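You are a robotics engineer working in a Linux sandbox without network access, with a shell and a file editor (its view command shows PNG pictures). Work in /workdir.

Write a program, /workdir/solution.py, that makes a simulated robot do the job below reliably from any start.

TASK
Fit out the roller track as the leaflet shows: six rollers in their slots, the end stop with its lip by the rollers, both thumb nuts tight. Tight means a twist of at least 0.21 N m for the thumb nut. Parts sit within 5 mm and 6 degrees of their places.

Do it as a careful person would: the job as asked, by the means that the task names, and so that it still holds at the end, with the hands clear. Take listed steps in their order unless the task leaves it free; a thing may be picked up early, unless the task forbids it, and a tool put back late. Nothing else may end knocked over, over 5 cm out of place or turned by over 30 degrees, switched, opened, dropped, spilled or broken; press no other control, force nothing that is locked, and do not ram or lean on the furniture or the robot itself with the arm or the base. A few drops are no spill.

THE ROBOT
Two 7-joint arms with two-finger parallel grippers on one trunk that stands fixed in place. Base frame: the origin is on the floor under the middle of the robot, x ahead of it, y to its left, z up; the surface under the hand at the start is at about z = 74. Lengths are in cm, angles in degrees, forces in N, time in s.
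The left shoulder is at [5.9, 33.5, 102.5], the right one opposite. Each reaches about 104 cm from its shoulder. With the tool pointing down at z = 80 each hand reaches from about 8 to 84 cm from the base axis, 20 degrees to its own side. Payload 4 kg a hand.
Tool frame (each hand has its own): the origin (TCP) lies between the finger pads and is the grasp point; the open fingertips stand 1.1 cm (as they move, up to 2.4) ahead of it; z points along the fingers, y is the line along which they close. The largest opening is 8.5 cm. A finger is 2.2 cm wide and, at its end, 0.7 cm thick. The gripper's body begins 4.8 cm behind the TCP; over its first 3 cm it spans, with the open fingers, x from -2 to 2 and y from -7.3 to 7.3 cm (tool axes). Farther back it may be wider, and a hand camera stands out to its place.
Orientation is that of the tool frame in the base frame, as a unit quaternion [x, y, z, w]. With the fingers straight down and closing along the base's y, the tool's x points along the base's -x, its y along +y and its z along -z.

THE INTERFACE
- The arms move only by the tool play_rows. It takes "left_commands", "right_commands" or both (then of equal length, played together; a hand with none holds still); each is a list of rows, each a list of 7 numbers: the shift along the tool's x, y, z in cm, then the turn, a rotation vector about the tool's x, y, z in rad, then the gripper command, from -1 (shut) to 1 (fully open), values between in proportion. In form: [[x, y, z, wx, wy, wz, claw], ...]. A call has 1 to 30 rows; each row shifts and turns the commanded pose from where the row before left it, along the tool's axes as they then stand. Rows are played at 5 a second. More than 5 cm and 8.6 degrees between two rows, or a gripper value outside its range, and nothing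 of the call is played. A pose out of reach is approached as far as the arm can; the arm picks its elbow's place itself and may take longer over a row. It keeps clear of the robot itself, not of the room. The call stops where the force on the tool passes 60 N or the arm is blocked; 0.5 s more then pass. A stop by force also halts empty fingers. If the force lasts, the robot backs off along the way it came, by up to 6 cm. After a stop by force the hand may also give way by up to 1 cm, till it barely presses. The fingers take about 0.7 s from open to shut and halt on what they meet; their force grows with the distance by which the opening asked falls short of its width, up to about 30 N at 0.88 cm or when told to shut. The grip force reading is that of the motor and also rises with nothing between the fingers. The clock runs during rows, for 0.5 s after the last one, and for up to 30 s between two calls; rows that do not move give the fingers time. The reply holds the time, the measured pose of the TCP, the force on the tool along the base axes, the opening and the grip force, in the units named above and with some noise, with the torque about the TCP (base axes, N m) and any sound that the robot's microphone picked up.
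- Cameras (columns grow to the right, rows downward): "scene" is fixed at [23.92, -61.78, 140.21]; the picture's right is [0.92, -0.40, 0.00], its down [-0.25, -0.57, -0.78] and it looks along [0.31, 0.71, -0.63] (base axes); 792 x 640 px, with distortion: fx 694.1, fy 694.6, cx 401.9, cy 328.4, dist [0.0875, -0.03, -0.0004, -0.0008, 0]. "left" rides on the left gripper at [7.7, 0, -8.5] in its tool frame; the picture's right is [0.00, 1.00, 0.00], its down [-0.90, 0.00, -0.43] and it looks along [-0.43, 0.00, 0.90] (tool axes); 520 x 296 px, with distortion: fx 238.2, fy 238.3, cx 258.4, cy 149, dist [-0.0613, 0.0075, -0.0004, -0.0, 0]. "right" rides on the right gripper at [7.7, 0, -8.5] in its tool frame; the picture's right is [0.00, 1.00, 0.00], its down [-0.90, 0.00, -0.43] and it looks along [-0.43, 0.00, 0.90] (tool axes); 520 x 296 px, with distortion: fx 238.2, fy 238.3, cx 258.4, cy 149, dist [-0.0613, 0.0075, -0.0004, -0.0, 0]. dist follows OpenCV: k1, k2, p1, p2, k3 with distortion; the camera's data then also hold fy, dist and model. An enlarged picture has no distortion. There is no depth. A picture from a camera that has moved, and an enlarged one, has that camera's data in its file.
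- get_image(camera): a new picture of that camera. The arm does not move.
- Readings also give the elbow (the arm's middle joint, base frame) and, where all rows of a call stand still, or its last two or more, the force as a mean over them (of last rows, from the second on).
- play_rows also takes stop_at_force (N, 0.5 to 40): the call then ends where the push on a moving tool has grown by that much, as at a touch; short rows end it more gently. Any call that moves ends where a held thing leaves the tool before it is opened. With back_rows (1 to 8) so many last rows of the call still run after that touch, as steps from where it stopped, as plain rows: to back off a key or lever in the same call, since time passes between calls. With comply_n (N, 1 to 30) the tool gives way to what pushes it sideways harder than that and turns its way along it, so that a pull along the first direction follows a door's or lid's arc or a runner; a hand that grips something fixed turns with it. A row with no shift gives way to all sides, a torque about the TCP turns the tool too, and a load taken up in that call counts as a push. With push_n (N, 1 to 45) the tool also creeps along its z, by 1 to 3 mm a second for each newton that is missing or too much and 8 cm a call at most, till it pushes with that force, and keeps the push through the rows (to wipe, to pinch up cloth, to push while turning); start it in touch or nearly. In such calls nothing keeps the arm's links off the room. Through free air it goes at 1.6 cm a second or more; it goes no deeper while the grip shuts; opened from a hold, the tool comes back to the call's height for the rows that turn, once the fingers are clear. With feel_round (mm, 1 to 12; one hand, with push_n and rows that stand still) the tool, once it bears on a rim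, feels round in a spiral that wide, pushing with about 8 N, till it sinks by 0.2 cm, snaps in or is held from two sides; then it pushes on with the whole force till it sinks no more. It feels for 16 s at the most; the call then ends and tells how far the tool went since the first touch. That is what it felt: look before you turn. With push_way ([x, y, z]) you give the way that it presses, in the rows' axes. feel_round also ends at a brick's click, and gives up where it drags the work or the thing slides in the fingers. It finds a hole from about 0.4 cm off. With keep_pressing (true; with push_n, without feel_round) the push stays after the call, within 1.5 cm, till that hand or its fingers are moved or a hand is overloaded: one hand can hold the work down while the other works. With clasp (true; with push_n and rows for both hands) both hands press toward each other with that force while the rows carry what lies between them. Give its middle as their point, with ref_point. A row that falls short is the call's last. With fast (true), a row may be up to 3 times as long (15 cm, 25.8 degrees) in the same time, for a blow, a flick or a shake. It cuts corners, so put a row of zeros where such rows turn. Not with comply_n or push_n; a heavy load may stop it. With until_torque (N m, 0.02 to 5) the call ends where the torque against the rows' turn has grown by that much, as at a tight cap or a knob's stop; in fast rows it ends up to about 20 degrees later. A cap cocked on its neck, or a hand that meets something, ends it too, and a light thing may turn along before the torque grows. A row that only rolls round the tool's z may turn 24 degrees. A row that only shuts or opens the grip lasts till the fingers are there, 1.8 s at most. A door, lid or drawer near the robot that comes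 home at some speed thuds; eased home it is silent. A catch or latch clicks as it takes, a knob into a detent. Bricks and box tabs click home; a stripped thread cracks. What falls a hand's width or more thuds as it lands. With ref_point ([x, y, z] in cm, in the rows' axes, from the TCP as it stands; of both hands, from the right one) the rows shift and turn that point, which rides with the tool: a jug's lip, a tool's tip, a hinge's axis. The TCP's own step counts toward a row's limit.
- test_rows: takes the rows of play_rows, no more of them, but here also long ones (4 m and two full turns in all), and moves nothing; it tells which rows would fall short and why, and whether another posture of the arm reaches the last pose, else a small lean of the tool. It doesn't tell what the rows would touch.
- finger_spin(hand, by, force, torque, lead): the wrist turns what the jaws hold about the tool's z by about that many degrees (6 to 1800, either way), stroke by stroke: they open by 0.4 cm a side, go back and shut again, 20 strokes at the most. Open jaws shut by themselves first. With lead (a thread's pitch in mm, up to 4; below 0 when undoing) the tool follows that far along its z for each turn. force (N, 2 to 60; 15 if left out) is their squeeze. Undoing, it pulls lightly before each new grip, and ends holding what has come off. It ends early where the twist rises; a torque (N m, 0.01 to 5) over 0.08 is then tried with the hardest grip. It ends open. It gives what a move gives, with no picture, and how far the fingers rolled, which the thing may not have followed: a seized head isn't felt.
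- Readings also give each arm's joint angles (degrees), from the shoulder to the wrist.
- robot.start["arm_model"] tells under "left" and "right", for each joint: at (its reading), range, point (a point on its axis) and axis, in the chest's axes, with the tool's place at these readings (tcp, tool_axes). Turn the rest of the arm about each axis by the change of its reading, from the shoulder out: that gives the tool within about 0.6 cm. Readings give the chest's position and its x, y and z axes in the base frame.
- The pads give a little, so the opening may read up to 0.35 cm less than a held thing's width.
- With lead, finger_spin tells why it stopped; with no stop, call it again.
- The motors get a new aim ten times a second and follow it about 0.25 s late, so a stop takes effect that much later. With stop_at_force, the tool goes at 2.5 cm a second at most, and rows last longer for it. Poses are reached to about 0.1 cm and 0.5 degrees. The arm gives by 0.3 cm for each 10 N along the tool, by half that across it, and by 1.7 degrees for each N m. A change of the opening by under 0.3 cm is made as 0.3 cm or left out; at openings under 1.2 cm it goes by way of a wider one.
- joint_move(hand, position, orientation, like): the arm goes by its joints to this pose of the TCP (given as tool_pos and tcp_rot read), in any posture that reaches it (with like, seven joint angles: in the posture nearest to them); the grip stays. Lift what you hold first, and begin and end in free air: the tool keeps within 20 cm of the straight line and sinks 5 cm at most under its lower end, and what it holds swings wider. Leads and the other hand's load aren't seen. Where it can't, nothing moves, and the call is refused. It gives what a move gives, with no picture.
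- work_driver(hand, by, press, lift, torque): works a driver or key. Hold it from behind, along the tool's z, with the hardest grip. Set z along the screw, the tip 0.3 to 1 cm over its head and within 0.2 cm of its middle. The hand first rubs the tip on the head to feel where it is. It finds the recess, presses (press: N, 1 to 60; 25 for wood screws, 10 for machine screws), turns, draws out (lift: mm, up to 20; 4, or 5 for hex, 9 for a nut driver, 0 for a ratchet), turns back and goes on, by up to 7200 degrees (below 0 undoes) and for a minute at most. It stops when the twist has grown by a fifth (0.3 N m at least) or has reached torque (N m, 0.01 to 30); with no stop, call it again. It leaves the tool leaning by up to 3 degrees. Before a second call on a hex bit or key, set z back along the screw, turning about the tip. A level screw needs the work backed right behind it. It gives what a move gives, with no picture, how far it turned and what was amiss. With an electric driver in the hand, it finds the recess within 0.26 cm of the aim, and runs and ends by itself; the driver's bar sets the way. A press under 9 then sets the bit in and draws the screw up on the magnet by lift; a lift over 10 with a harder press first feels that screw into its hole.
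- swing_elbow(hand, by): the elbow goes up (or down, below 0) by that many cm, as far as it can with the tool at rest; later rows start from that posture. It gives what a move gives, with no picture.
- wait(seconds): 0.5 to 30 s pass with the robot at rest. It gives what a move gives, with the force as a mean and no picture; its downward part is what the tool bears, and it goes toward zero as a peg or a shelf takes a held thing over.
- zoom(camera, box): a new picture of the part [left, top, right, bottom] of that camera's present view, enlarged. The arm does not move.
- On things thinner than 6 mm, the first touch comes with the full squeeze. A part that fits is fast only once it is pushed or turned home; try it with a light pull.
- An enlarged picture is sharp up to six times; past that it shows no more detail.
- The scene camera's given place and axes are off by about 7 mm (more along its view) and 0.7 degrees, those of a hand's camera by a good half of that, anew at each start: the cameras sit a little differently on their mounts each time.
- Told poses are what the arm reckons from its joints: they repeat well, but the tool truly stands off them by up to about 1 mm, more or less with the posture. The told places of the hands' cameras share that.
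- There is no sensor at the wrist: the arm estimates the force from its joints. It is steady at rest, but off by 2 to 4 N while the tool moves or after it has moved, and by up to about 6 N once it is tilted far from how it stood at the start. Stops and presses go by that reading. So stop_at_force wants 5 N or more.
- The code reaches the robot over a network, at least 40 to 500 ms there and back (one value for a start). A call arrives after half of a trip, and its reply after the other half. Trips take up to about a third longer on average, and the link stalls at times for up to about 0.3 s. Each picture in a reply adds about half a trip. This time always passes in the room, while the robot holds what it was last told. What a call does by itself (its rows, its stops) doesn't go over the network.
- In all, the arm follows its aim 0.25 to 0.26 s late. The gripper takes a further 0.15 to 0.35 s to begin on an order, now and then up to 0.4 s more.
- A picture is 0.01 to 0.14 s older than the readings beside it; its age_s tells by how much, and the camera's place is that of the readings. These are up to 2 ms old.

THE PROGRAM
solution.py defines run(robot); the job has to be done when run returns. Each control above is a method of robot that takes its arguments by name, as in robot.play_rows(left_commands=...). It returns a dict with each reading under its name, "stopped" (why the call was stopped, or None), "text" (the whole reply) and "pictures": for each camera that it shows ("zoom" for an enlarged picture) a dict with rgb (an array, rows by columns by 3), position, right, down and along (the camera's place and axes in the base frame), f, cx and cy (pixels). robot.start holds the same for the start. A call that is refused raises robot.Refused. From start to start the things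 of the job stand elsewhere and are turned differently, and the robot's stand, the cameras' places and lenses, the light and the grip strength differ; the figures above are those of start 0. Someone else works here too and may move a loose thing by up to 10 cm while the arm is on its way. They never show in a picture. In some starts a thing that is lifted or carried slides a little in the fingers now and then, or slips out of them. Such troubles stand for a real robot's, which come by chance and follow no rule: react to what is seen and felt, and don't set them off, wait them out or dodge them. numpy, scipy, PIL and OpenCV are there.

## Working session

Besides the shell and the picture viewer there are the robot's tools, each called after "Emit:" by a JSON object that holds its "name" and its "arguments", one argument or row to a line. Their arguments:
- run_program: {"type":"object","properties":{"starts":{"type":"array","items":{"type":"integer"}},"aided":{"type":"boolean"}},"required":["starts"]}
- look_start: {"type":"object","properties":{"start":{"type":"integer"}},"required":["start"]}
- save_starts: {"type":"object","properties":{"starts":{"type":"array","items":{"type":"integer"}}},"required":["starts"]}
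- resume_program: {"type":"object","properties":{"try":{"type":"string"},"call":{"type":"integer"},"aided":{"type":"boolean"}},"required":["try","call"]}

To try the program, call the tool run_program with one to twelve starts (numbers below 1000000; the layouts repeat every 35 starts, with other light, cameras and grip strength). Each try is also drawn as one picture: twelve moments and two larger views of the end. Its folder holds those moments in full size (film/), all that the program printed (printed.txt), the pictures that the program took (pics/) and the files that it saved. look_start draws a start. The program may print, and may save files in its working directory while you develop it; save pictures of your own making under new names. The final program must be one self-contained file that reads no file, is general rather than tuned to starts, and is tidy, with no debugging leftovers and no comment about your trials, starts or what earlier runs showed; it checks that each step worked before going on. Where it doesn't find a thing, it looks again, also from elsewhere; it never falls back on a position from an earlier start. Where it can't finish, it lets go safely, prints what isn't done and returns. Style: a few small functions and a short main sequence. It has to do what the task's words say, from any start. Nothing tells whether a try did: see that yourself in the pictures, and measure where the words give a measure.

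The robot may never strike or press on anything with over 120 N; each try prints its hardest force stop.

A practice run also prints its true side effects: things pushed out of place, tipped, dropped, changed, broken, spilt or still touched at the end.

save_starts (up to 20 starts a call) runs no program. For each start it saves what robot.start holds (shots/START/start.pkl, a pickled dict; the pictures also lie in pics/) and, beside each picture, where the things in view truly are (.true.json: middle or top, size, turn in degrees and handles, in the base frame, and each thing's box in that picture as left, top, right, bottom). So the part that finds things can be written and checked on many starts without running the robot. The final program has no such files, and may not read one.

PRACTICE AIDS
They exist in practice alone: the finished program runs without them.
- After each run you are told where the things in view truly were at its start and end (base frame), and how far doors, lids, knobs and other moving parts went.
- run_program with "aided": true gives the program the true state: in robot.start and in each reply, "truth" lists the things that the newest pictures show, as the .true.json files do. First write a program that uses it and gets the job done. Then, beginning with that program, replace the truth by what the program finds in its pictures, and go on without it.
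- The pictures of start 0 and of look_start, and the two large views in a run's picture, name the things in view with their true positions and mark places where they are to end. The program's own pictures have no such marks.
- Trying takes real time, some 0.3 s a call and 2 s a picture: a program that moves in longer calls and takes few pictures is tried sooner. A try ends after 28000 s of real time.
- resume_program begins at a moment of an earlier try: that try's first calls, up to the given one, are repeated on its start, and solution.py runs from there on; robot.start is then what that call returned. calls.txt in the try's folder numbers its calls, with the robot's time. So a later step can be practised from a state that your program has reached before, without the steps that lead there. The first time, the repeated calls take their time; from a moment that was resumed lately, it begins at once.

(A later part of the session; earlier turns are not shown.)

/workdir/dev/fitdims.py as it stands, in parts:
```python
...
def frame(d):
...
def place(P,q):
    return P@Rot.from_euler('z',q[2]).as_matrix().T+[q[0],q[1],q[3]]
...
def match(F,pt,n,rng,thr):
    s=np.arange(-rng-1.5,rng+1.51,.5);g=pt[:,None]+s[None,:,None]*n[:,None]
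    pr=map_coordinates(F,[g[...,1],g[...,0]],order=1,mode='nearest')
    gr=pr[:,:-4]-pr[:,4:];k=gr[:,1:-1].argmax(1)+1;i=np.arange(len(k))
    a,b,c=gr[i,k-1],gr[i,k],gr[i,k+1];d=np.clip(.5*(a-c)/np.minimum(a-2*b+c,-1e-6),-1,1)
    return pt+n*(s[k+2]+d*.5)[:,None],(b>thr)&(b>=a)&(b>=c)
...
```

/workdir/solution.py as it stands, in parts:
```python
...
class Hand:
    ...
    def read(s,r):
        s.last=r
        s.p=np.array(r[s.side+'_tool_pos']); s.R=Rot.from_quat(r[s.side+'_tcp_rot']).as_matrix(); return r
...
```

```bash
cd /workdir; mkdir -p src
cat > src/a_geom.py <<'E'
"""Fit out the roller track: four steel rollers, two rubber rollers, the end stop, two thumb nuts.

Lengths are in cm and angles in degrees; a pose is a 4 x 4 matrix in the base frame.
The hand cameras are calibrated on the track itself. Every part is found by its colours
and measured by fitting its outline: before it is gripped, in the grip, and in its place.
"""
from collections import namedtuple
from itertools import product

import cv2
import numpy as np
from numpy.linalg import inv, norm
from scipy.optimize import least_squares
from scipy.spatial.transform import Rotation

TABLE = 74.0
RAIL_TOP, AXLE_HEIGHT, STUD_TOP, STUD_X, STOP_PLATE = 4.9, 3.95, 6.7, 7.6, 0.3
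SLOT_Y = [31.8, 26.8, 21.8, 16.8, 11.8, 6.8]
LEAFLET = ["steel", "steel", "steel", "rubber", "steel", "rubber"]  # from the open end to the stop


# ---------------------------------------------------------------- poses and shapes

def pose(x=0.0, y=0.0, z=0.0, yaw=0.0, pitch=0.0, roll=0.0):
    return placed([x, y, z], Rotation.from_euler("ZYX", [yaw, pitch, roll], degrees=True).as_matrix())


def placed(position, axes):
    result = np.eye(4)
    result[:3, :3], result[:3, 3] = axes, position
    return result


def nudge(six):
    """The pose of a shift and a rotation vector."""
    return placed(six[:3], Rotation.from_rotvec(six[3:6], degrees=True).as_matrix())


def apply(at, points):
    return np.asarray(points, float) @ at[:3, :3].T + at[:3, 3]


def apart(a, b):
    return norm(a[:3, 3] - b[:3, 3])


def angle(a, b):
    return np.degrees(np.arccos(np.clip(np.dot(a, b), -1, 1)))


def box(xs, ys, zs):
    return np.array(list(product(xs, ys, zs)), float)


def turned(profile, sides=24):
    """Corners of a convex body round z; the profile lists (radius, z)."""
    a = np.arange(sides) * 2 * np.pi / sides
    return np.vstack([np.c_[r * np.cos(a), r * np.sin(a), np.full(sides, z)] for r, z in profile])


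def track_shape():
    """Origin on the table between the studs, y along the rails. A shape is a list of convex bodies."""
    bodies = [box((-9.5, 9.5), (-2.2, 2.2), (4.6, RAIL_TOP))]
    bodies += [box((-6.8, 6.8), ys, (0, 1.4)) for ys in ((3.2, 4.7), (33.1, 34.6))]
    cuts = [-2.2, *SLOT_Y[::-1], 34.8]
    for side, (a, b) in product((1, -1), zip(cuts, cuts[1:])):
        wall, first, last = (6.8 * side, 7.2 * side), a in SLOT_Y, b in SLOT_Y
        tooth = [box(wall, (a + first * gap, b - last * gap), [z])
                 for gap, z in ((0.45, 3.4), (0.45, 4.45), (0.78, RAIL_TOP))]
        bodies += [box((6.8 * side, 9.5 * side), (a, b), (0, 0.2)), box(wall, (a, b), (0, 3.6)), np.vstack(tooth)]
    return bodies


def roller_shape(radius):
    """Origin in the middle, x along the axle."""
    drum = turned([(radius - 0.15, -6.5), (radius, -6.35), (radius, 6.35), (radius - 0.15, 6.5)])
    return [body[:, [2, 0, 1]] for body in (drum, turned([(0.35, -8), (0.35, 8)], 12))]


def stop_shape():
    """Origin under the middle of the plate, y toward the lip."""
    return [box((-9.5, 9.5), (-2, 2), (0, STOP_PLATE)), box((-3.6, 3.6), (1.6, 2), (0, 4.9))]


def nut_shape():
    return [turned([(1.47, -0.8), (1.47, 0.8)])]


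def tip_ahead(gap):
    """How far the fingertips stand ahead of the TCP; they swing forward as they close."""
    return np.sqrt(5.75 ** 2 - (gap / 2 - 0.55) ** 2) - 3.3


def finger_shape(gap):
    tip, inner = tip_ahead(gap), gap / 2
    profiles = [(1.15, [(inner, tip), (inner + 0.75, tip), (inner + 1.4, tip - 3.2), (inner, tip - 3.8)]),
                (1.5, [(inner + 1.4, tip - 3.2), (inner + 3.2, tip - 4.8), (inner + 3.2, tip - 5.6), (inner, tip - 3.8)]),
                (2.0, [(inner, tip - 4.2), (inner + 3.2, tip - 5.2), (7.0, -8.0), (0.5, -7.0)])]
    return [np.array([(x, side * y, z) for x in (-half, half) for y, z in corners])
            for side in (1, -1) for half, corners in profiles]

E
cat > src/b_vision.py <<'E'

# ---------------------------------------------------------------- seeing

# colour: the class of the outline's inside; faint: weight of an edge that parts no classes;
# patches: (class, outline of the patch, share that must show it, or must not if below 0)
Kind = namedtuple("Kind", "shape colour faint heights yaws patches")


def strip(xs, ys):
    return box(xs, ys, [0])[[0, 1, 3, 2], :2]


def disc(radius, x=0.0, y=0.0):
    return turned([(radius, 0)], 12)[:, :2] + (x, y)


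def roller_kind(radius, colour, share):
    patches = [(colour, strip(xs, (-1.1, 1.1)), share) for xs in ((-6, -2), (-2, 2), (2, 6))]
    patches += [(colour, strip((-6, 6), ys), -0.6) for ys in ((-2.9, -2.1), (2.1, 2.9))]
    patches += [(colour, strip((x, x + 1), (-1.3, 1.3)), -0.5) for x in (-8.2, 7.2)]
    patches += [("plain", strip((-6.2, 6.2), (-1.2, 1.2)), 0.7)]
    return Kind(roller_shape(radius), "plain" if colour == "shiny" else colour, 0.3, (2.1, 4.4), range(0, 180, 5), patches)


KINDS = {
    "track": Kind(track_shape(), "blue", 0.0, (0.0,), range(0, 360, 4),
                  [("blue", strip((x, x + 2), (y, y + 16)), 0.4) for x in (-9, 7) for y in (1, 18)]
                  + [("blue", strip((-8, 8), (-2.5, 1.5)), 0.5), ("blue", strip((-6, 6), (33, 35)), 0.3),
                     ("blue", strip((-4, 4), (7, 31)), -0.7)]),
    "steel": roller_kind(1.5, "shiny", 0.2),
    "rubber": roller_kind(1.55, "dark", 0.7),
    "stop": Kind(stop_shape(), "orange", 0.0, (0.0, 5.0), range(0, 180, 5),
                 [("orange", strip((x, x + 6), (-1.7, 1.7)), 0.6) for x in (-9, -3, 3)]
                 + [("orange", strip((x, x + 1.5), (-2, 2)), -0.6) for x in (-11.5, 10)]),
    "nut": Kind(nut_shape(), "dark", 0.0, (0.8, 6.0), [0],
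                [("dark", disc(1.2), 0.75)] + [("dark", disc(0.7, *at), -0.25) for at in disc(2.8)[::2]]),
}


def ramp(value, low, high):
    return np.clip((value - low) / (high - low), 0, 1)


class View:
    """A hand camera's picture without distortion, scaled so that the table is (1, 1, 1)."""

    def __init__(self, hand, picture):
        self.hand, self.f, self.centre = hand, picture["f"], np.array([picture["cx"], picture["cy"]])
        axes = Rotation.from_matrix(np.c_[picture["right"], picture["down"], picture["along"]]).as_matrix()
        self.tool, self.told = hand.at, placed(apply(hand.at, [7.7, 0, -8.5]), axes)
        rgb = picture["rgb"].astype(np.float32)
        if "dist" in picture:
            lens, pinhole = (np.array([[self.f, 0, picture["cx"]], [0, fy, picture["cy"]], [0, 0, 1]])
                             for fy in (picture["fy"], self.f))
            maps = cv2.initUndistortRectifyMap(lens, np.array(picture["dist"], float), None, pinhole,
                                               rgb.shape[1::-1], cv2.CV_32FC1)
            rgb = cv2.remap(rgb, *maps, cv2.INTER_CUBIC, borderMode=cv2.BORDER_REPLICATE)
        if hand.white is None:
            hand.white = np.median(rgb[:len(rgb) // 2].reshape(-1, 3), axis=0)
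        self.rgb = cv2.GaussianBlur(np.maximum(rgb, 0) / hand.white, (0, 0), 0.6)
        self.classes = self.classify()
        fingers = self.cover([self.project(apply(hand.at, body)) for body in finger_shape(hand.gap)])
        margin = int(self.f * (0.012 if hand.calibrated else 0.06)) * 2 + 1
        self.free = 1 - cv2.dilate(fingers, np.ones((margin, margin), np.uint8)).astype(np.float32)

    def classify(self):
        red, green, blue = cv2.split(cv2.GaussianBlur(self.rgb, (0, 0), 0.6))
        light = (red + green + blue) / 3
        warmth = (red - blue) / (red + blue + 0.2)
        plain = ramp(abs(warmth), 0.2, 0.1)
        return {"blue": ramp(-warmth, 0.1, 0.25), "plain": plain,
                "orange": ramp((red - green) / (red + green + 0.1), 0.17, 0.27),
                "dark": ramp(light, 0.62, 0.42) * plain, "shiny": ramp(light, 1.1, 1.35) * plain}

    def project(self, points, mount=None):
        """Pixels of points in the base frame; far outside the picture for those behind the camera."""
        camera = self.told @ (self.hand.mount if mount is None else mount)
        local = (points - camera[:3, 3]) @ camera[:3, :3]
        depth = local[..., 2:]
        return np.where(depth > 1.0, local[..., :2] / np.maximum(depth, 1.0) * self.f + self.centre, -1e5)

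    def cover(self, bodies, scale=1):
        """Mask of what the projected bodies cover."""
        mask = np.zeros(np.array(self.rgb.shape[:2]) * scale, np.uint8)
        for pixels in bodies:
            pixels = pixels[pixels[:, 0] > -1e5]
            if len(pixels) > 2:
                hull = cv2.convexHull(np.round(((pixels + 0.5) * scale - 0.5) * 16).astype(np.int32))
                cv2.fillConvexPoly(mask, hull, 1, shift=4)
        return mask


def sample(image, pixels):
    return cv2.remap(image, pixels.astype(np.float32), None, cv2.INTER_LINEAR)


def outline(view, shape, at, step=3.0):
    """Points of the shape on its outline in the view, their pixels, and the outward normals there."""
    bodies = [view.project(apply(at, body)) for body in shape]
    points, normals = [np.zeros((0, 3))], [np.zeros((0, 2))]
    for body, pixels in zip(shape, bodies):
        if pixels.min() > -1e4:
            start = cv2.convexHull(pixels.astype(np.float32), returnPoints=False)[:, 0]
            end = np.roll(start, -1)
            edge = pixels[end] - pixels[start]
            length = norm(edge, axis=1) + 1e-9
            walk = np.arange(step / 2, length.sum(), step)
            k = np.searchsorted(length.cumsum(), walk)
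            left = ((length.cumsum()[k] - walk) / length[k])[:, None]
            points.append(body[start[k]] * left + body[end[k]] * (1 - left))
            normals.append(edge[k, ::-1] * (1, -1) / length[k, None])
    points, normals = np.vstack(points), np.vstack(normals)
    pixels = view.project(apply(at, points))
    keep = ((pixels > 3) & (pixels < np.array(view.rgb.shape[1::-1]) - 4)).all(axis=1)
    points, pixels, normals = points[keep], pixels[keep], normals[keep]
    if len(points):
        beside = pixels[:, None] + normals[:, None] * np.array([1.2, 2.5])[:, None]
        keep = ~sample(view.cover(bodies, 2), beside * 2 + 0.5).any(axis=1) & (sample(view.free, beside) > 0.9).all(axis=1)
        points, pixels, normals = points[keep], pixels[keep], normals[keep]
    return points, pixels, normals


def find_edges(view, kind, pixels, normals, reach):
    """How far along each normal the object's edge lies, and whether there is one."""
    steps = np.arange(-np.ceil(reach) - 2.5, np.ceil(reach) + 2.6, 0.5)
    line = pixels[:, None] + normals[:, None] * steps[:, None]
    rgb, inside, free = (sample(image, line) for image in (view.rgb, view.classes[kind.colour], view.free))
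    change = norm(rgb[:, 2:-6] - rgb[:, 6:-2], axis=2)
    parting = (np.maximum(inside[:, :-8] - inside[:, 8:], 0) + kind.faint) * free[:, 4:-4]
    before, here, after = change[:, :-2], change[:, 1:-1], change[:, 2:]
    steps = steps[5:-5]
    strength = np.sqrt(here) * parting[:, 1:-1] * (here >= before) * (here >= after) * (here > 0.1) * (parting[:, 1:-1] > 0.25)
    best = np.arange(len(pixels)), (strength * (1 - 0.3 * abs(steps) / steps[-1])).argmax(axis=1)
    fine = (after[best] - before[best]) / np.maximum(2 * here[best] - before[best] - after[best], 1e-6)
    return steps[best[1]] + np.clip(fine, -1, 1) / 4, strength[best] > 0


def edge_matches(view, kind, at, reach):
    """Outline points with the edges found within reach (cm) of them, and the number of points tried."""
    points, pixels, normals = outline(view, kind.shape, at)
    if not len(points):
        return points, pixels, normals, 0
    scale = view.f / np.median(norm(apply(at, points) - view.told[:3, 3], axis=1))
    offset, found = find_edges(view, kind, pixels, normals, max(reach * scale, 1.5))
    return points[found], (pixels + normals * offset[:, None])[found], normals[found], len(points)


def fit(views, kind, at, freedom, reach=1.0, calibrate=False):
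    """Move the pose until the outline lies on the views' edges; returns it and the share that does.

    freedom: how far it may plausibly shift along and turn about its own axes.
    With calibrate, the mount of the camera is fitted as well.
    """
    hand, start = views[0].hand, at
    spread = np.r_[freedom, [0.5, 0.5, 0.5, 0.6, 0.6, 0.6] if calibrate else []]
    x, share = np.zeros(len(spread)), 0.0

    def misses(x, matches):
        at, mount = start @ nudge(x * spread), nudge(x[6:] * spread[6:]) if calibrate else None
        return np.concatenate([((view.project(apply(at, points), mount) - edges) * normals).sum(axis=1)
                               for view, (points, edges, normals, _) in zip(views, matches)])

    for near in (reach, reach * 0.7, reach * 0.4, reach * 0.25, 0.15, 0.15):
        matches = [edge_matches(view, kind, at, near) for view in views]
        if sum(len(match[0]) for match in matches) < 12:
            return at, 0.0
        soft = max(0.5, near * 4)
        x = least_squares(lambda x: np.r_[np.arcsinh(misses(x, matches) / soft * 2), x], x,
                          loss="soft_l1", f_scale=1.5, max_nfev=15).x
        at = start @ nudge(x * spread)
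        if calibrate:
            hand.mount = nudge(x[6:] * spread[6:])
        share = (abs(misses(x, matches)) < 1.0).sum() / sum(match[3] for match in matches)
    return at, share


def search(view, kind, height, middle, span, cell=0.25):
    """Likely poses of a kind at this height over the table, best first, from the view seen from above."""
    xs, ys = (np.arange(m - s, m + s, cell) for m, s in zip(middle, span))
    pixels = view.project(np.stack([*np.meshgrid(xs, ys), np.full((len(ys), len(xs)), TABLE + height)], axis=-1))
    free = sample(view.free, pixels)
    maps = {name: sample(view.classes[name], pixels) * free for name, _, _ in kind.patches}
    half = int(max(norm(corners, axis=1).max() for _, corners, _ in kind.patches) / cell) + 2
    best, best_yaw = np.zeros_like(free), np.zeros_like(free)
    for yaw in kind.yaws:
        total, fits = 0.0, True
        for name, corners, need in kind.patches:
            kernel = np.zeros((2 * half + 1, 2 * half + 1), np.float32)
            cv2.fillConvexPoly(kernel, np.round(corners @ pose(yaw=yaw)[:2, :2].T / cell + half).astype(np.int32), 1)
            seen, shown = (cv2.filter2D(image, -1, kernel / kernel.sum(), borderType=cv2.BORDER_CONSTANT)
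                           for image in (free, maps[name]))
            share = shown / np.maximum(seen, 0.4)
            share = share if need > 0 else 1 - share
            total, fits = total + share * (0.5 + 0.5 * seen), fits & (share > abs(need))
            if not fits.any():
                break
        best_yaw[total * fits > best] = yaw
        best = np.maximum(best, total * fits)
    found = []
    while best.max() > 0 and len(found) < 8:
        row, column = np.unravel_index(cv2.GaussianBlur(best, (0, 0), 1).argmax(), best.shape)
        found.append(pose(xs[column], ys[row], TABLE + height, best_yaw[row, column]))
        cv2.circle(best, (int(column), int(row)), int(2.5 / cell), 0, -1)
    return found

E
cat > dev/lib.py <<'E'
import pickle,json,time,sys
exec(open('/workdir/src/a_geom.py').read()+open('/workdir/src/b_vision.py').read())
np.set_printoptions(precision=2,suppress=True,linewidth=200)
class FH:
    def __init__(s,at,gap=8.5): s.at=at;s.gap=gap;s.white=None;s.mount=np.eye(4);s.calibrated=False
def start_views(s):
    d=pickle.load(open(f'/workdir/shots/{s}/start.pkl','rb'))
    return [View(FH(placed(d[h+'_tool_pos'],Rotation.from_quat(d[h+'_tcp_rot']).as_matrix())),d['pictures'][h]) for h in('left','right')]
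def truth(s):
    T={}
    for c in ['scene','left','right']:
        for t in json.load(open(f'/workdir/shots/{s}/pics/000_{c}.true.json'))['things']: T[(t['name'],tuple(t['centre']))]=t
    return list(T.values())
def ypr(T): return np.r_[T[:3,3],Rotation.from_matrix(T[:3,:3]).as_euler('ZYX',degrees=True)]
def draw(v,items=(),k=2,gain=110):
    im=cv2.resize(np.clip(v.rgb[:,:,::-1]*gain+(1-v.free[...,None])*[0,0,40],0,255).astype('u1'),None,fx=k,fy=k,interpolation=cv2.INTER_CUBIC)
    for shape,at,col in items:
        for p in outline(v,shape,at,2)[1]: cv2.circle(im,tuple(np.round((p+.5)*k-.5).astype(int).tolist()),0,col,-1)
    return im
def grid(ims,cols,out='/workdir/dev/a.png'):
    H=max(i.shape[0] for i in ims);W=max(i.shape[1] for i in ims)
    ims=[np.pad(i,((0,H-i.shape[0]),(0,W-i.shape[1]),(0,0))) for i in ims]
    while len(ims)%cols: ims.append(ims[0]*0)
    cv2.imwrite(out,np.vstack([np.hstack(ims[i:i+cols]) for i in range(0,len(ims),cols)]))
E
cat > dev/t1.py <<'E'
from lib import *
ims=[]
for s in (0,10,13,24,25,33):
    v=start_views(s)[s%2];it=[];t=time.time()
    for name,col in(('track',(255,255,0)),('steel',(0,255,0)),('rubber',(0,255,255)),('stop',(255,0,255)),('nut',(0,0,255))):
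        K=KINDS[name]
        for at in search(v,K,K.heights[0],(62,5),(32,60),.5 if name=='track' else .25)[:1 if name=='track' else 8]:
            a,sh=fit([v],K,at,[1,1,.3,.01,.01,4],2 if name=='track' else 1)
            print(s,name,ypr(a)[:4],round(sh,2));it.append((K.shape,a,col))
    print(time.time()-t);ims.append(draw(v,it))
grid(ims,2)
E
python3 dev/t1.py | paste -sd'|' | fold -w 4000
```

```text
0 track [59.67 -9.15 73.76  0.56] 0.91|0 steel [ 85.18   8.67  75.98 153.79] 0.56|0 steel [91.92 28.73 76.41 89.82] 0.58|0 steel [ 54.64 -24.77  75.05   4.04] 0.69|0 steel [ 57.45  46.2   75.8  159.02] 0.67|0 steel [ 81.6    4.01  76.04 101.53] 0.46|0 steel [ 54.51  33.78  76.04 159.28] 0.77|0 steel [ 87.2    7.41  76.04 169.3 ] 0.66|0 steel [92.82 24.85 76.08 71.4 ] 0.68|0 rubber [ 54.65 -17.55  75.84   3.97] 0.99|0 stop [ 74.57  16.53  73.66 102.8 ] 0.79|0 stop [ 74.24  18.89  73.42 102.9 ] 0.55|0 nut [57.75 11.5  74.34 -2.35] 1.0|0 nut [53.46 42.4  74.75 -0.01] 0.3|0 nut [57.5  39.75 74.8   0.  ] 0.0|0 nut [57.75 -7.5  74.8   0.  ] 0.0|10.225672245025635|10 track [59.44 -8.69 73.66 -0.05] 0.9|10 steel [54.48 46.9  76.08  0.63] 0.69|10 steel [56.03 34.58 75.85  0.57] 0.95|10 steel [ 78.97   7.06  76.3  161.14] 0.51|10 steel [  68.75  -25.14   75.78 -177.94] 0.57|10 steel [84.28 10.52 76.29 65.21] 0.52|10 steel [ 84.91   2.35  75.95 129.33] 0.43|10 steel [82.6   7.58 76.12 77.58] 0.31|10 steel [ 89.5   -0.25  76.1  165.  ] 0.0|10 rubber [55.98 40.91 75.75  0.8 ] 0.98|10 rubber [60.06 56.6  76.15 17.53] 0.22|10 rubber [ 70.44 -17.82  76.5    4.47] 0.96|10 rubber [60.77 -7.98 73.98 -0.01] 0.74|10 rubber [56.65 56.61 76.15 -0.41] 0.66|10 rubber [61.62 58.62 76.13 36.55] 0.0|10 stop [ 61.63  13.32  73.63 106.52] 0.81|10 stop [ 61.13  17.03  74.03 123.55] 0.16|10 stop [63.27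 11.   73.7  90.53] 0.13|10 nut [63.06 -0.72 73.93 -1.46] 0.76|10 nut [63.74 -7.37 74.82 -0.08] 0.0|10 nut [55.25 -7.56 74.78  1.93] 0.0|10 nut [88.06 12.09 74.7   0.08] 0.0|9.695968389511108|13 track [ 64.96 -18.94  74.16  -0.27] 0.85|13 steel [63.5  -0.8  76.11 59.84] 0.0|13 steel [ 87.77 -27.11  76.17 171.27] 0.28|13 steel [ 63.85   5.85  76.1  122.74] 0.17|13 steel [ 87.8  -12.34  76.23  13.57] 0.42|13 steel [63.62  3.08 75.93 61.51] 0.17|13 steel [66.27 16.19 76.35  9.3 ] 0.3|13 steel [61.04 -6.32 76.18 90.04] 0.32|13 steel [ 54.74 -40.37  76.37  -7.15] 0.58|13 rubber [ 57.64 -28.14  75.94 172.59] 0.94|13 nut [ 80.08 -15.47  74.71  -0.03] 0.0|13 nut [66.75 -4.   74.8   0.  ] 0.0|13 nut [ 70.  -55.   74.8   0. ] 0.0|13 nut [ 53.16 -27.45  74.93   0.28] 0.0|7.420788764953613|24 track [ 69.87 -12.42  74.41   0.01] 0.39|24 steel [61.6  45.73 75.73 31.26] 0.75|24 rubber [  74.42  -19.32   76.26 -174.17] 0.72|24 stop [84.87 19.62 74.16 88.78] 0.91|24 stop [84.84 16.09 74.13 88.7 ] 0.6|24 stop [84.79 22.17 74.28 88.97] 0.63|24 nut [72.29 13.59 74.62 -0.06] 0.69|24 nut [62.92 39.04 74.86  0.05] 0.0|24 nut [73.25 -9.   74.8   0.  ] 0.0|24 nut [65.5  40.25 74.8   0.  ] 0.0|7.852222919464111|25 track [ 59.72 -14.1   74.3   -0.44] 0.91|25 steel [ 84.16 -12.19  74.75  89.68] 0.75|25 steel [ 87.85 -16.44  76.14  -1.24] 0.53|25 steel [ 45.77 -32.47  76.05 145.34] 0.8|25 steel [ 49.18 -27.31  76.24 146.14] 0.89|25 steel [ 83.5  -15.91  76.1  173.8 ] 0.3|25 steel [ 84.24 -11.    74.69  89.44] 0.88|25 steel [ 91.54 -16.72  76.23   6.18] 0.71|25 steel [58.53  3.24 76.04 58.97] 0.15|25 rubber [ 52.72 -22.21  76.23 146.13] 0.88|25 stop [74.66 15.74 74.05 79.56] 0.7|25 nut [ 75.58 -18.58  74.46  -0.53] 0.65|25 nut [ 57.58 -25.3   74.97  -0.19] 0.55|25 nut [ 48.47 -19.08  75.08   0.5 ] 0.41|25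 nut [ 55.7  -23.87  74.85   0.18] 0.0|8.629493713378906|33 track [ 60.7   24.16  73.24 179.34] 0.44|33 steel [ 80.44 -12.59  74.5   89.98] 0.69|33 steel [ 78.57 -15.7   76.09  99.12] 0.34|33 steel [ 84.06 -17.54  76.16 172.67] 0.39|33 steel [81.25 -8.57 73.83 88.8 ] 0.85|33 steel [ 88.19 -18.7   76.09   2.43] 0.41|33 steel [80.95 -4.3  76.05 41.05] 0.39|33 steel [ 91.43 -18.21  76.03   6.35] 0.38|33 steel [88.56 -0.67 76.12 26.88] 0.59|33 rubber [ 60.73 -17.28  75.35 171.8 ] 0.9|33 nut [62.05 10.34 74.69 -0.21] 0.0|33 nut [ 56.5 -15.5  74.8   0. ] 0.0|33 nut [ 66.  -18.5  74.8   0. ] 0.0|7.8814857006073
```

View /workdir/dev/a.png

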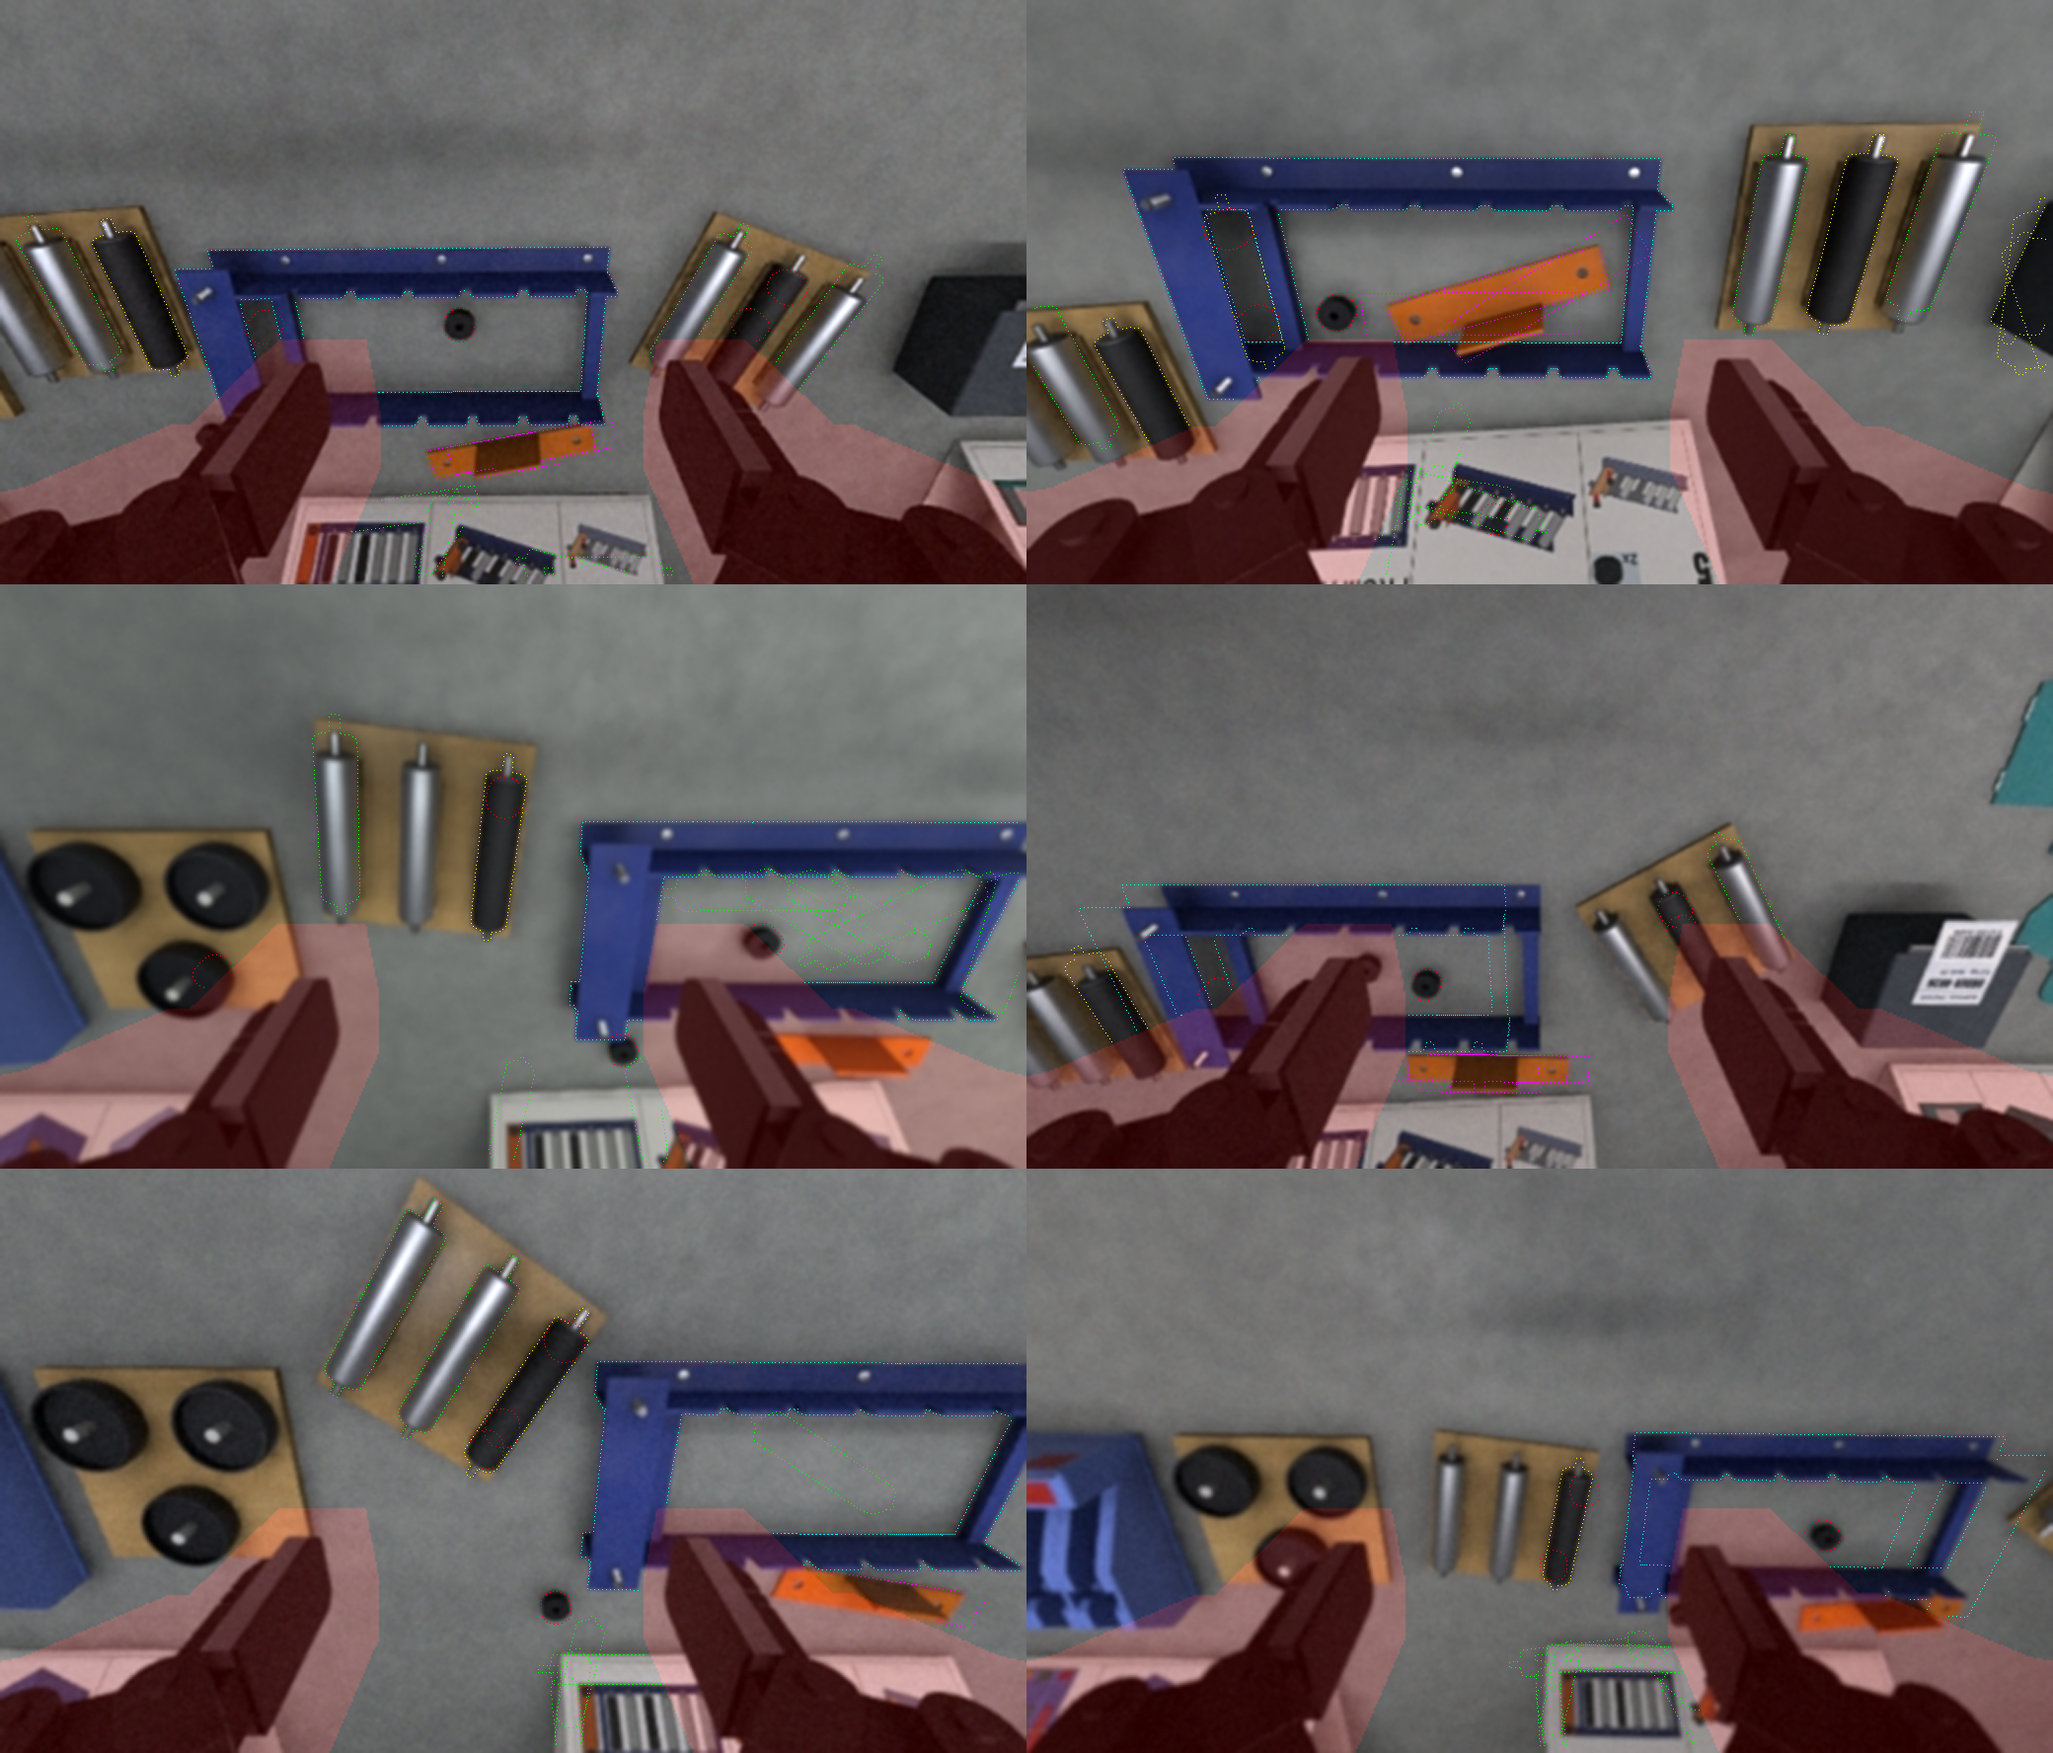

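```bash
cd /workdir; python3 - <<'E'
s=open('src/b_vision.py').read()
s=s.replace('''        return {"blue": ramp(-warmth, 0.1, 0.25), "plain": plain,
                "orange": ramp((red - green) / (red + green + 0.1), 0.17, 0.27),
                "dark": ramp(light, 0.62, 0.42) * plain, "shiny": ramp(light, 1.1, 1.35) * plain}
''','''        return {"blue": ramp(-warmth, 0.1, 0.25), "plain": plain, "light": light,
                "orange": ramp((red - green) / (red + green + 0.1), 0.17, 0.27),
                "dark": ramp(light, 0.62, 0.42) * plain}
''')
s=s[:s.index('def search(')]+'''def align(view, kind, at, moves):
    """Of the poses at @ move, the one whose outline meets the most edges."""
    points, _, normals = outline(view, kind.shape, at, step=4.0)
    if len(points) < 8:
        return at
    poses = at @ moves
    pixels = view.project(points @ poses[:, :3, :3].transpose(0, 2, 1) + poses[:, None, :3, 3])
    change = norm(sample(view.rgb, pixels - normals * 1.5) - sample(view.rgb, pixels + normals * 1.5), axis=2)
    inside, outside = (sample(view.classes[kind.colour], pixels + normals * k) for k in (-2.5, 2.5))
    parting = np.maximum(inside - outside, 0) + kind.faint * inside
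    evidence = np.sqrt(np.minimum(change, 0.8)) * np.minimum(parting, 0.6) * sample(view.free, pixels)
    return poses[evidence.sum(axis=1).argmax()]


def moves(**ranges):
    """All poses on a grid; each keyword of pose() gives (half range, step)."""
    steps = [np.arange(-round(half / step), round(half / step) + 1) * step for half, step in ranges.values()]
    return np.array([pose(**dict(zip(ranges, values))) for values in product(*steps)])


def from_above(view, height, xs, ys):
    """The view's classes on a level grid at this height over the table; 0 where nothing is seen."""
    pixels = view.project(np.stack([*np.meshgrid(xs, ys), np.full((len(ys), len(xs)), TABLE + height)], axis=-1))
    maps = {name: sample(image, pixels) for name, image in {**view.classes, "free": view.free}.items()}
    wide = cv2.getStructuringElement(cv2.MORPH_ELLIPSE, (int(3.4 / (xs[1] - xs[0])) | 1,) * 2)
    streak = cv2.morphologyEx(maps["light"], cv2.MORPH_TOPHAT, wide)
    maps["shiny"] = ramp(streak, 0.15, 0.35) * ramp(maps["light"], 0.8, 1.0) * maps["plain"]
    return {name: image * maps["free"] for name, image in maps.items()}


def search(view, kind, height, middle, span, cell=0.3):
    """Poses at this height where the view shows the kind's patches of colour, best first."""
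    xs, ys = (np.arange(m - s, m + s, cell) for m, s in zip(middle, span))
    maps = from_above(view, height, xs, ys)
    half = int(max(norm(corners, axis=1).max() for _, corners, _ in kind.patches) / cell) + 2
    best, best_yaw = np.zeros((2, len(ys), len(xs)), np.float32)
    for yaw in kind.yaws:
        total, fits = 0.0, True
        for name, corners, need in kind.patches:
            kernel = np.zeros((2 * half + 1, 2 * half + 1), np.float32)
            cv2.fillConvexPoly(kernel, np.round(corners @ pose(yaw=yaw)[:2, :2].T / cell + half).astype(np.int32), 1)
            seen, shown = (cv2.filter2D(maps[key], -1, kernel / kernel.sum(), borderType=cv2.BORDER_CONSTANT)
                           for key in ("free", name))
            share = shown / np.maximum(seen, 0.4)
            share = share if need > 0 else 1 - share
            total, fits = total + share * (0.5 + 0.5 * seen), fits & (share > abs(need))
            if not fits.any():
                break
        best_yaw[total * fits > best] = yaw
        best = np.maximum(best, total * fits)
    found = []
    while best.max() > 0 and len(found) < 10:
        row, column = np.unravel_index(cv2.GaussianBlur(best, (0, 0), 1).argmax(), best.shape)
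        found.append(pose(xs[column], ys[row], TABLE + height, best_yaw[row, column]))
        cv2.circle(best, (int(column), int(row)), int(2.5 / cell), 0, -1)
    return found


SLIDES = {"track": moves(x=(2, 0.5), y=(4, 0.5), yaw=(4, 1)), "nut": moves(x=(0.8, 0.2), y=(0.8, 0.2))}
SLIDES["steel"] = SLIDES["rubber"] = SLIDES["stop"] = moves(x=(3, 0.25), y=(1, 0.2), yaw=(6, 1.5))
FREEDOM = {"track": [1, 1, 0.1, 0.01, 0.01, 2], "stop": [1, 1, 0.1, 0.1, 0.1, 3], "nut": [0.5, 0.5, 0.02, 0.01, 0.01, 0.01]}
FREEDOM["steel"] = FREEDOM["rubber"] = [1, 1, 0.3, 0.01, 0.5, 3]


def detect(view, name, height, middle, span):
    kind, found = KINDS[name], []
    for guess in search(view, kind, height, middle, span, 0.5 if name == "track" else 0.3):
        for turn in (0, 180) if name in ("stop", "track") else (0,):
            found.append(fit([view], kind, align(view, kind, guess @ pose(yaw=turn), SLIDES[name]), FREEDOM[name], 0.5))
    found.sort(key=lambda one: -one[1])
    return [one for k, one in enumerate(found) if all(apart(one[0], other[0]) > 2.5 for other in found[:k])]

'''
s=s.replace("range(0, 360, 4)","range(0, 180, 4)").replace('''                  [("blue", strip((x, x + 2), (y, y + 16)), 0.4) for x in (-9, 7) for y in (1, 18)]
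                  + [("blue", strip((-8, 8), (-2.5, 1.5)), 0.5), ("blue", strip((-6, 6), (33, 35)), 0.3),
                     ("blue", strip((-4, 4), (7, 31)), -0.7)]),''','''                  [("blue", strip((x, x + 2), (y, y + 16)), 0.4) for x in (-9, 7) for y in (1, 18)]
                  + [("blue", strip((-8, 8), (-2.5, 1.5)), 0.5), ("blue", strip((-6, 6), (33, 35)), 0.3),
                     ("blue", strip((-4, 4), (7, 31)), -0.7)]),''').replace("range(0, 180, 4)","range(0, 360, 4)").replace('if name in ("stop", "track") else','if name == "stop" else')
open('src/b_vision.py','w').write(s)
E
cat > dev/t2.py <<'E'
from lib import *
from multiprocessing import Pool
cv2.setNumThreads(1)
N={'steel':'steel roller','rubber':'rubber roller','stop':'end stop','nut':'thumb nut'}
FR=json.load(open('/workdir/dev/frames.json'))
def job(s):
    T=truth(s);out=[]
    for h,v in enumerate(start_views(s)):
        d=detect(v,'track',2,(62,-8),(20,28));out.append(('track',s,h,(ypr(d[0][0])[[0,1,3]]-FR[str(s)]).round(1) if d else None,d[0][1] if d else 0,len(d)>1 and d[1][1]))
        for name in N:
            K=KINDS[name];tt=[t for t in T if t['name']==N[name]];hit=set()
            for a,sh in detect(v,name,K.heights[0],(62,5),(32,60)):
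                e=[norm(a[:2,3]-t['centre'][:2]) for t in tt]
                k=int(np.argmin(e)) if e else -1
                if e and e[k]<1.5: hit.add(k);out.append((name,'TP',s,h,sh,e[k],ypr(a)))
                else: out.append((name,'FP',s,h,sh,min(e+[99]),ypr(a)))
            for k,t in enumerate(tt):
                if k in hit: continue
                at=pose(*t['centre'],t['yaw']-90 if name!='stop' else t['yaw']+90)
                P=apply(at,[[x,0,0] for x in ((-6,0,6) if name!='nut' else (-1,1))])
                if sample(v.free,v.project(P)[None]).min()>.9: out.append((name,'FN',s,h,0,0,ypr(at)))
    return out
if __name__=='__main__':
    R=sum(Pool(2).map(job,range(35)),[]);pickle.dump(R,open('/workdir/dev/t2.pkl','wb'))
    print([(r[1],r[2],r[3],round(r[4],2)) for r in R if r[0]=='track' and (r[3] is None or abs(r[3][:2]).max()>1.6 or r[4]<.75)])
    for n in N:
        for c in('TP','FP','FN'):
            x=[r for r in R if r[:2]==(n,c)]
            print(n,c,len(x),np.percentile([r[4] for r in x],[0,5,25,50,75,95,100]) if x else '')
        print('  FN',[(r[2],r[3],*r[6][:2].round().tolist()) for r in R if r[:2]==(n,'FN')][:14])
        print('  FP>.7',[(r[2],r[3],round(float(r[4]),2),*r[6][:3].round().tolist()) for r in R if r[:2]==(n,'FP') and r[4]>.7 and r[6][0]<FR[str(r[2])][0]+18][:14])
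E
time python3 dev/t2.py
```

```text
[(0, 0, array([ 3.6, -1.1,  7.8]), np.float64(0.13)), (0, 1, None, 0), (1, 1, None, 0), (2, 1, None, 0), (3, 0, None, 0), (3, 1, None, 0), (4, 0, None, 0), (4, 1, None, 0), (5, 0, None, 0), (5, 1, None, 0), (6, 0, None, 0), (6, 1, None, 0), (8, 0, None, 0), (8, 1, None, 0), (9, 0, array([ 3.7, -0.6, 14.2]), np.float64(0.09)), (9, 1, None, 0), (10, 0, None, 0), (10, 1, None, 0), (11, 1, None, 0), (15, 0, None, 0), (15, 1, None, 0), (16, 0, None, 0), (16, 1, None, 0), (17, 0, array([ 4.3, -0.6, 15.6]), np.float64(0.08)), (17, 1, None, 0), (18, 0, None, 0), (18, 1, None, 0), (22, 0, None, 0), (22, 1, None, 0), (24, 0, None, 0), (24, 1, None, 0), (26, 0, None, 0), (26, 1, None, 0), (27, 0, None, 0), (27, 1, None, 0), (28, 1, None, 0), (29, 0, array([ 3.6, -0.5, 11. ]), np.float64(0.12)), (29, 1, None, 0), (30, 1, None, 0), (31, 1, array([  0.7,  33.3, 181.4]), np.float64(0.58)), (32, 0, array([ 3.9, -0.4,  9.8]), np.float64(0.13)), (32, 1, None, 0), (33, 0, None, 0), (33, 1, None, 0), (34, 1, None, 0)]
steel TP 132 [0.   0.51 0.79 0.87 0.93 0.96 1.  ]
steel FP 291 [0.   0.   0.38 0.46 0.58 0.79 0.95]
steel FN 26 [0. 0. 0. 0. 0. 0. 0.]
  FN [(2, 1, 68.0, -23.0), (2, 1, 70.0, -29.0), (5, 0, 73.0, -26.0), (5, 1, 73.0, -26.0), (5, 1, 73.0, -32.0), (10, 0, 72.0, -25.0), (10, 1, 72.0, -25.0), (10, 1, 72.0, -31.0), (16, 1, 67.0, -25.0), (16, 1, 67.0, -31.0), (17, 0, 58.0, 48.0), (18, 1, 57.0, -13.0), (19, 0, 71.0, 28.0), (20, 0, 59.0, -38.0)]
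  FP>.7 [(10, 0, 0.81, 69.0, -26.0, 75.0), (13, 0, 0.84, 60.0, 57.0, 76.0), (23, 0, 0.8, 61.0, 63.0, 76.0), (31, 0, 0.76, 61.0, 64.0, 76.0), (31, 1, 0.73, 67.0, 24.0, 76.0)]
rubber TP 86 [0.56 0.75 0.87 0.94 0.96 0.98 1.  ]
rubber FP 20 [0.   0.42 0.7  0.76 0.8  0.86 0.89]
rubber FN 0 
  FN []
  FP>.7 [(2, 0, 0.75, 61.0, -9.0, 74.0), (3, 0, 0.77, 61.0, -7.0, 76.0), (4, 0, 0.82, 61.0, -7.0, 76.0), (5, 0, 0.84, 67.0, -7.0, 75.0), (6, 0, 0.86, 62.0, 2.0, 75.0), (15, 0, 0.72, 62.0, -2.0, 77.0), (18, 0, 0.8, 59.0, 5.0, 79.0), (19, 0, 0.78, 62.0, -11.0, 77.0), (26, 0, 0.73, 61.0, -7.0, 75.0), (27, 0, 0.89, 56.0, 43.0, 79.0), (27, 0, 0.78, 61.0, -2.0, 76.0), (28, 0, 0.86, 72.0, -23.0, 76.0), (28, 0, 0.71, 66.0, -13.0, 76.0), (33, 0, 0.72, 60.0, -5.0, 77.0)]
stop TP 43 [0.56 0.65 0.77 0.82 0.88 0.94 0.99]
stop FP 37 [0.   0.13 0.19 0.46 0.57 0.74 0.83]
stop FN 2 [0. 0. 0. 0. 0. 0. 0.]
  FN [(27, 0, 72.0, 33.0), (30, 1, 74.0, 23.0)]
  FP>.7 [(1, 0, 0.72, 76.0, 9.0, 74.0), (25, 1, 0.83, 74.0, 11.0, 74.0), (30, 1, 0.81, 75.0, 24.0, 74.0)]
nut TP 71 [0.   0.   0.   0.64 0.69 0.82 0.85]
nut FP 194 [0.   0.   0.   0.   0.   0.59 0.76]
nut FN 2 [0. 0. 0. 0. 0. 0. 0.]
  FN [(7, 1, 72.0, -19.0), (31, 1, 72.0, -20.0)]
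  FP>.7 [(31, 1, 0.76, 73.0, -20.0, 75.0)]
real	4m25.770s
user	7m45.235s
sys	0m1.567s
```

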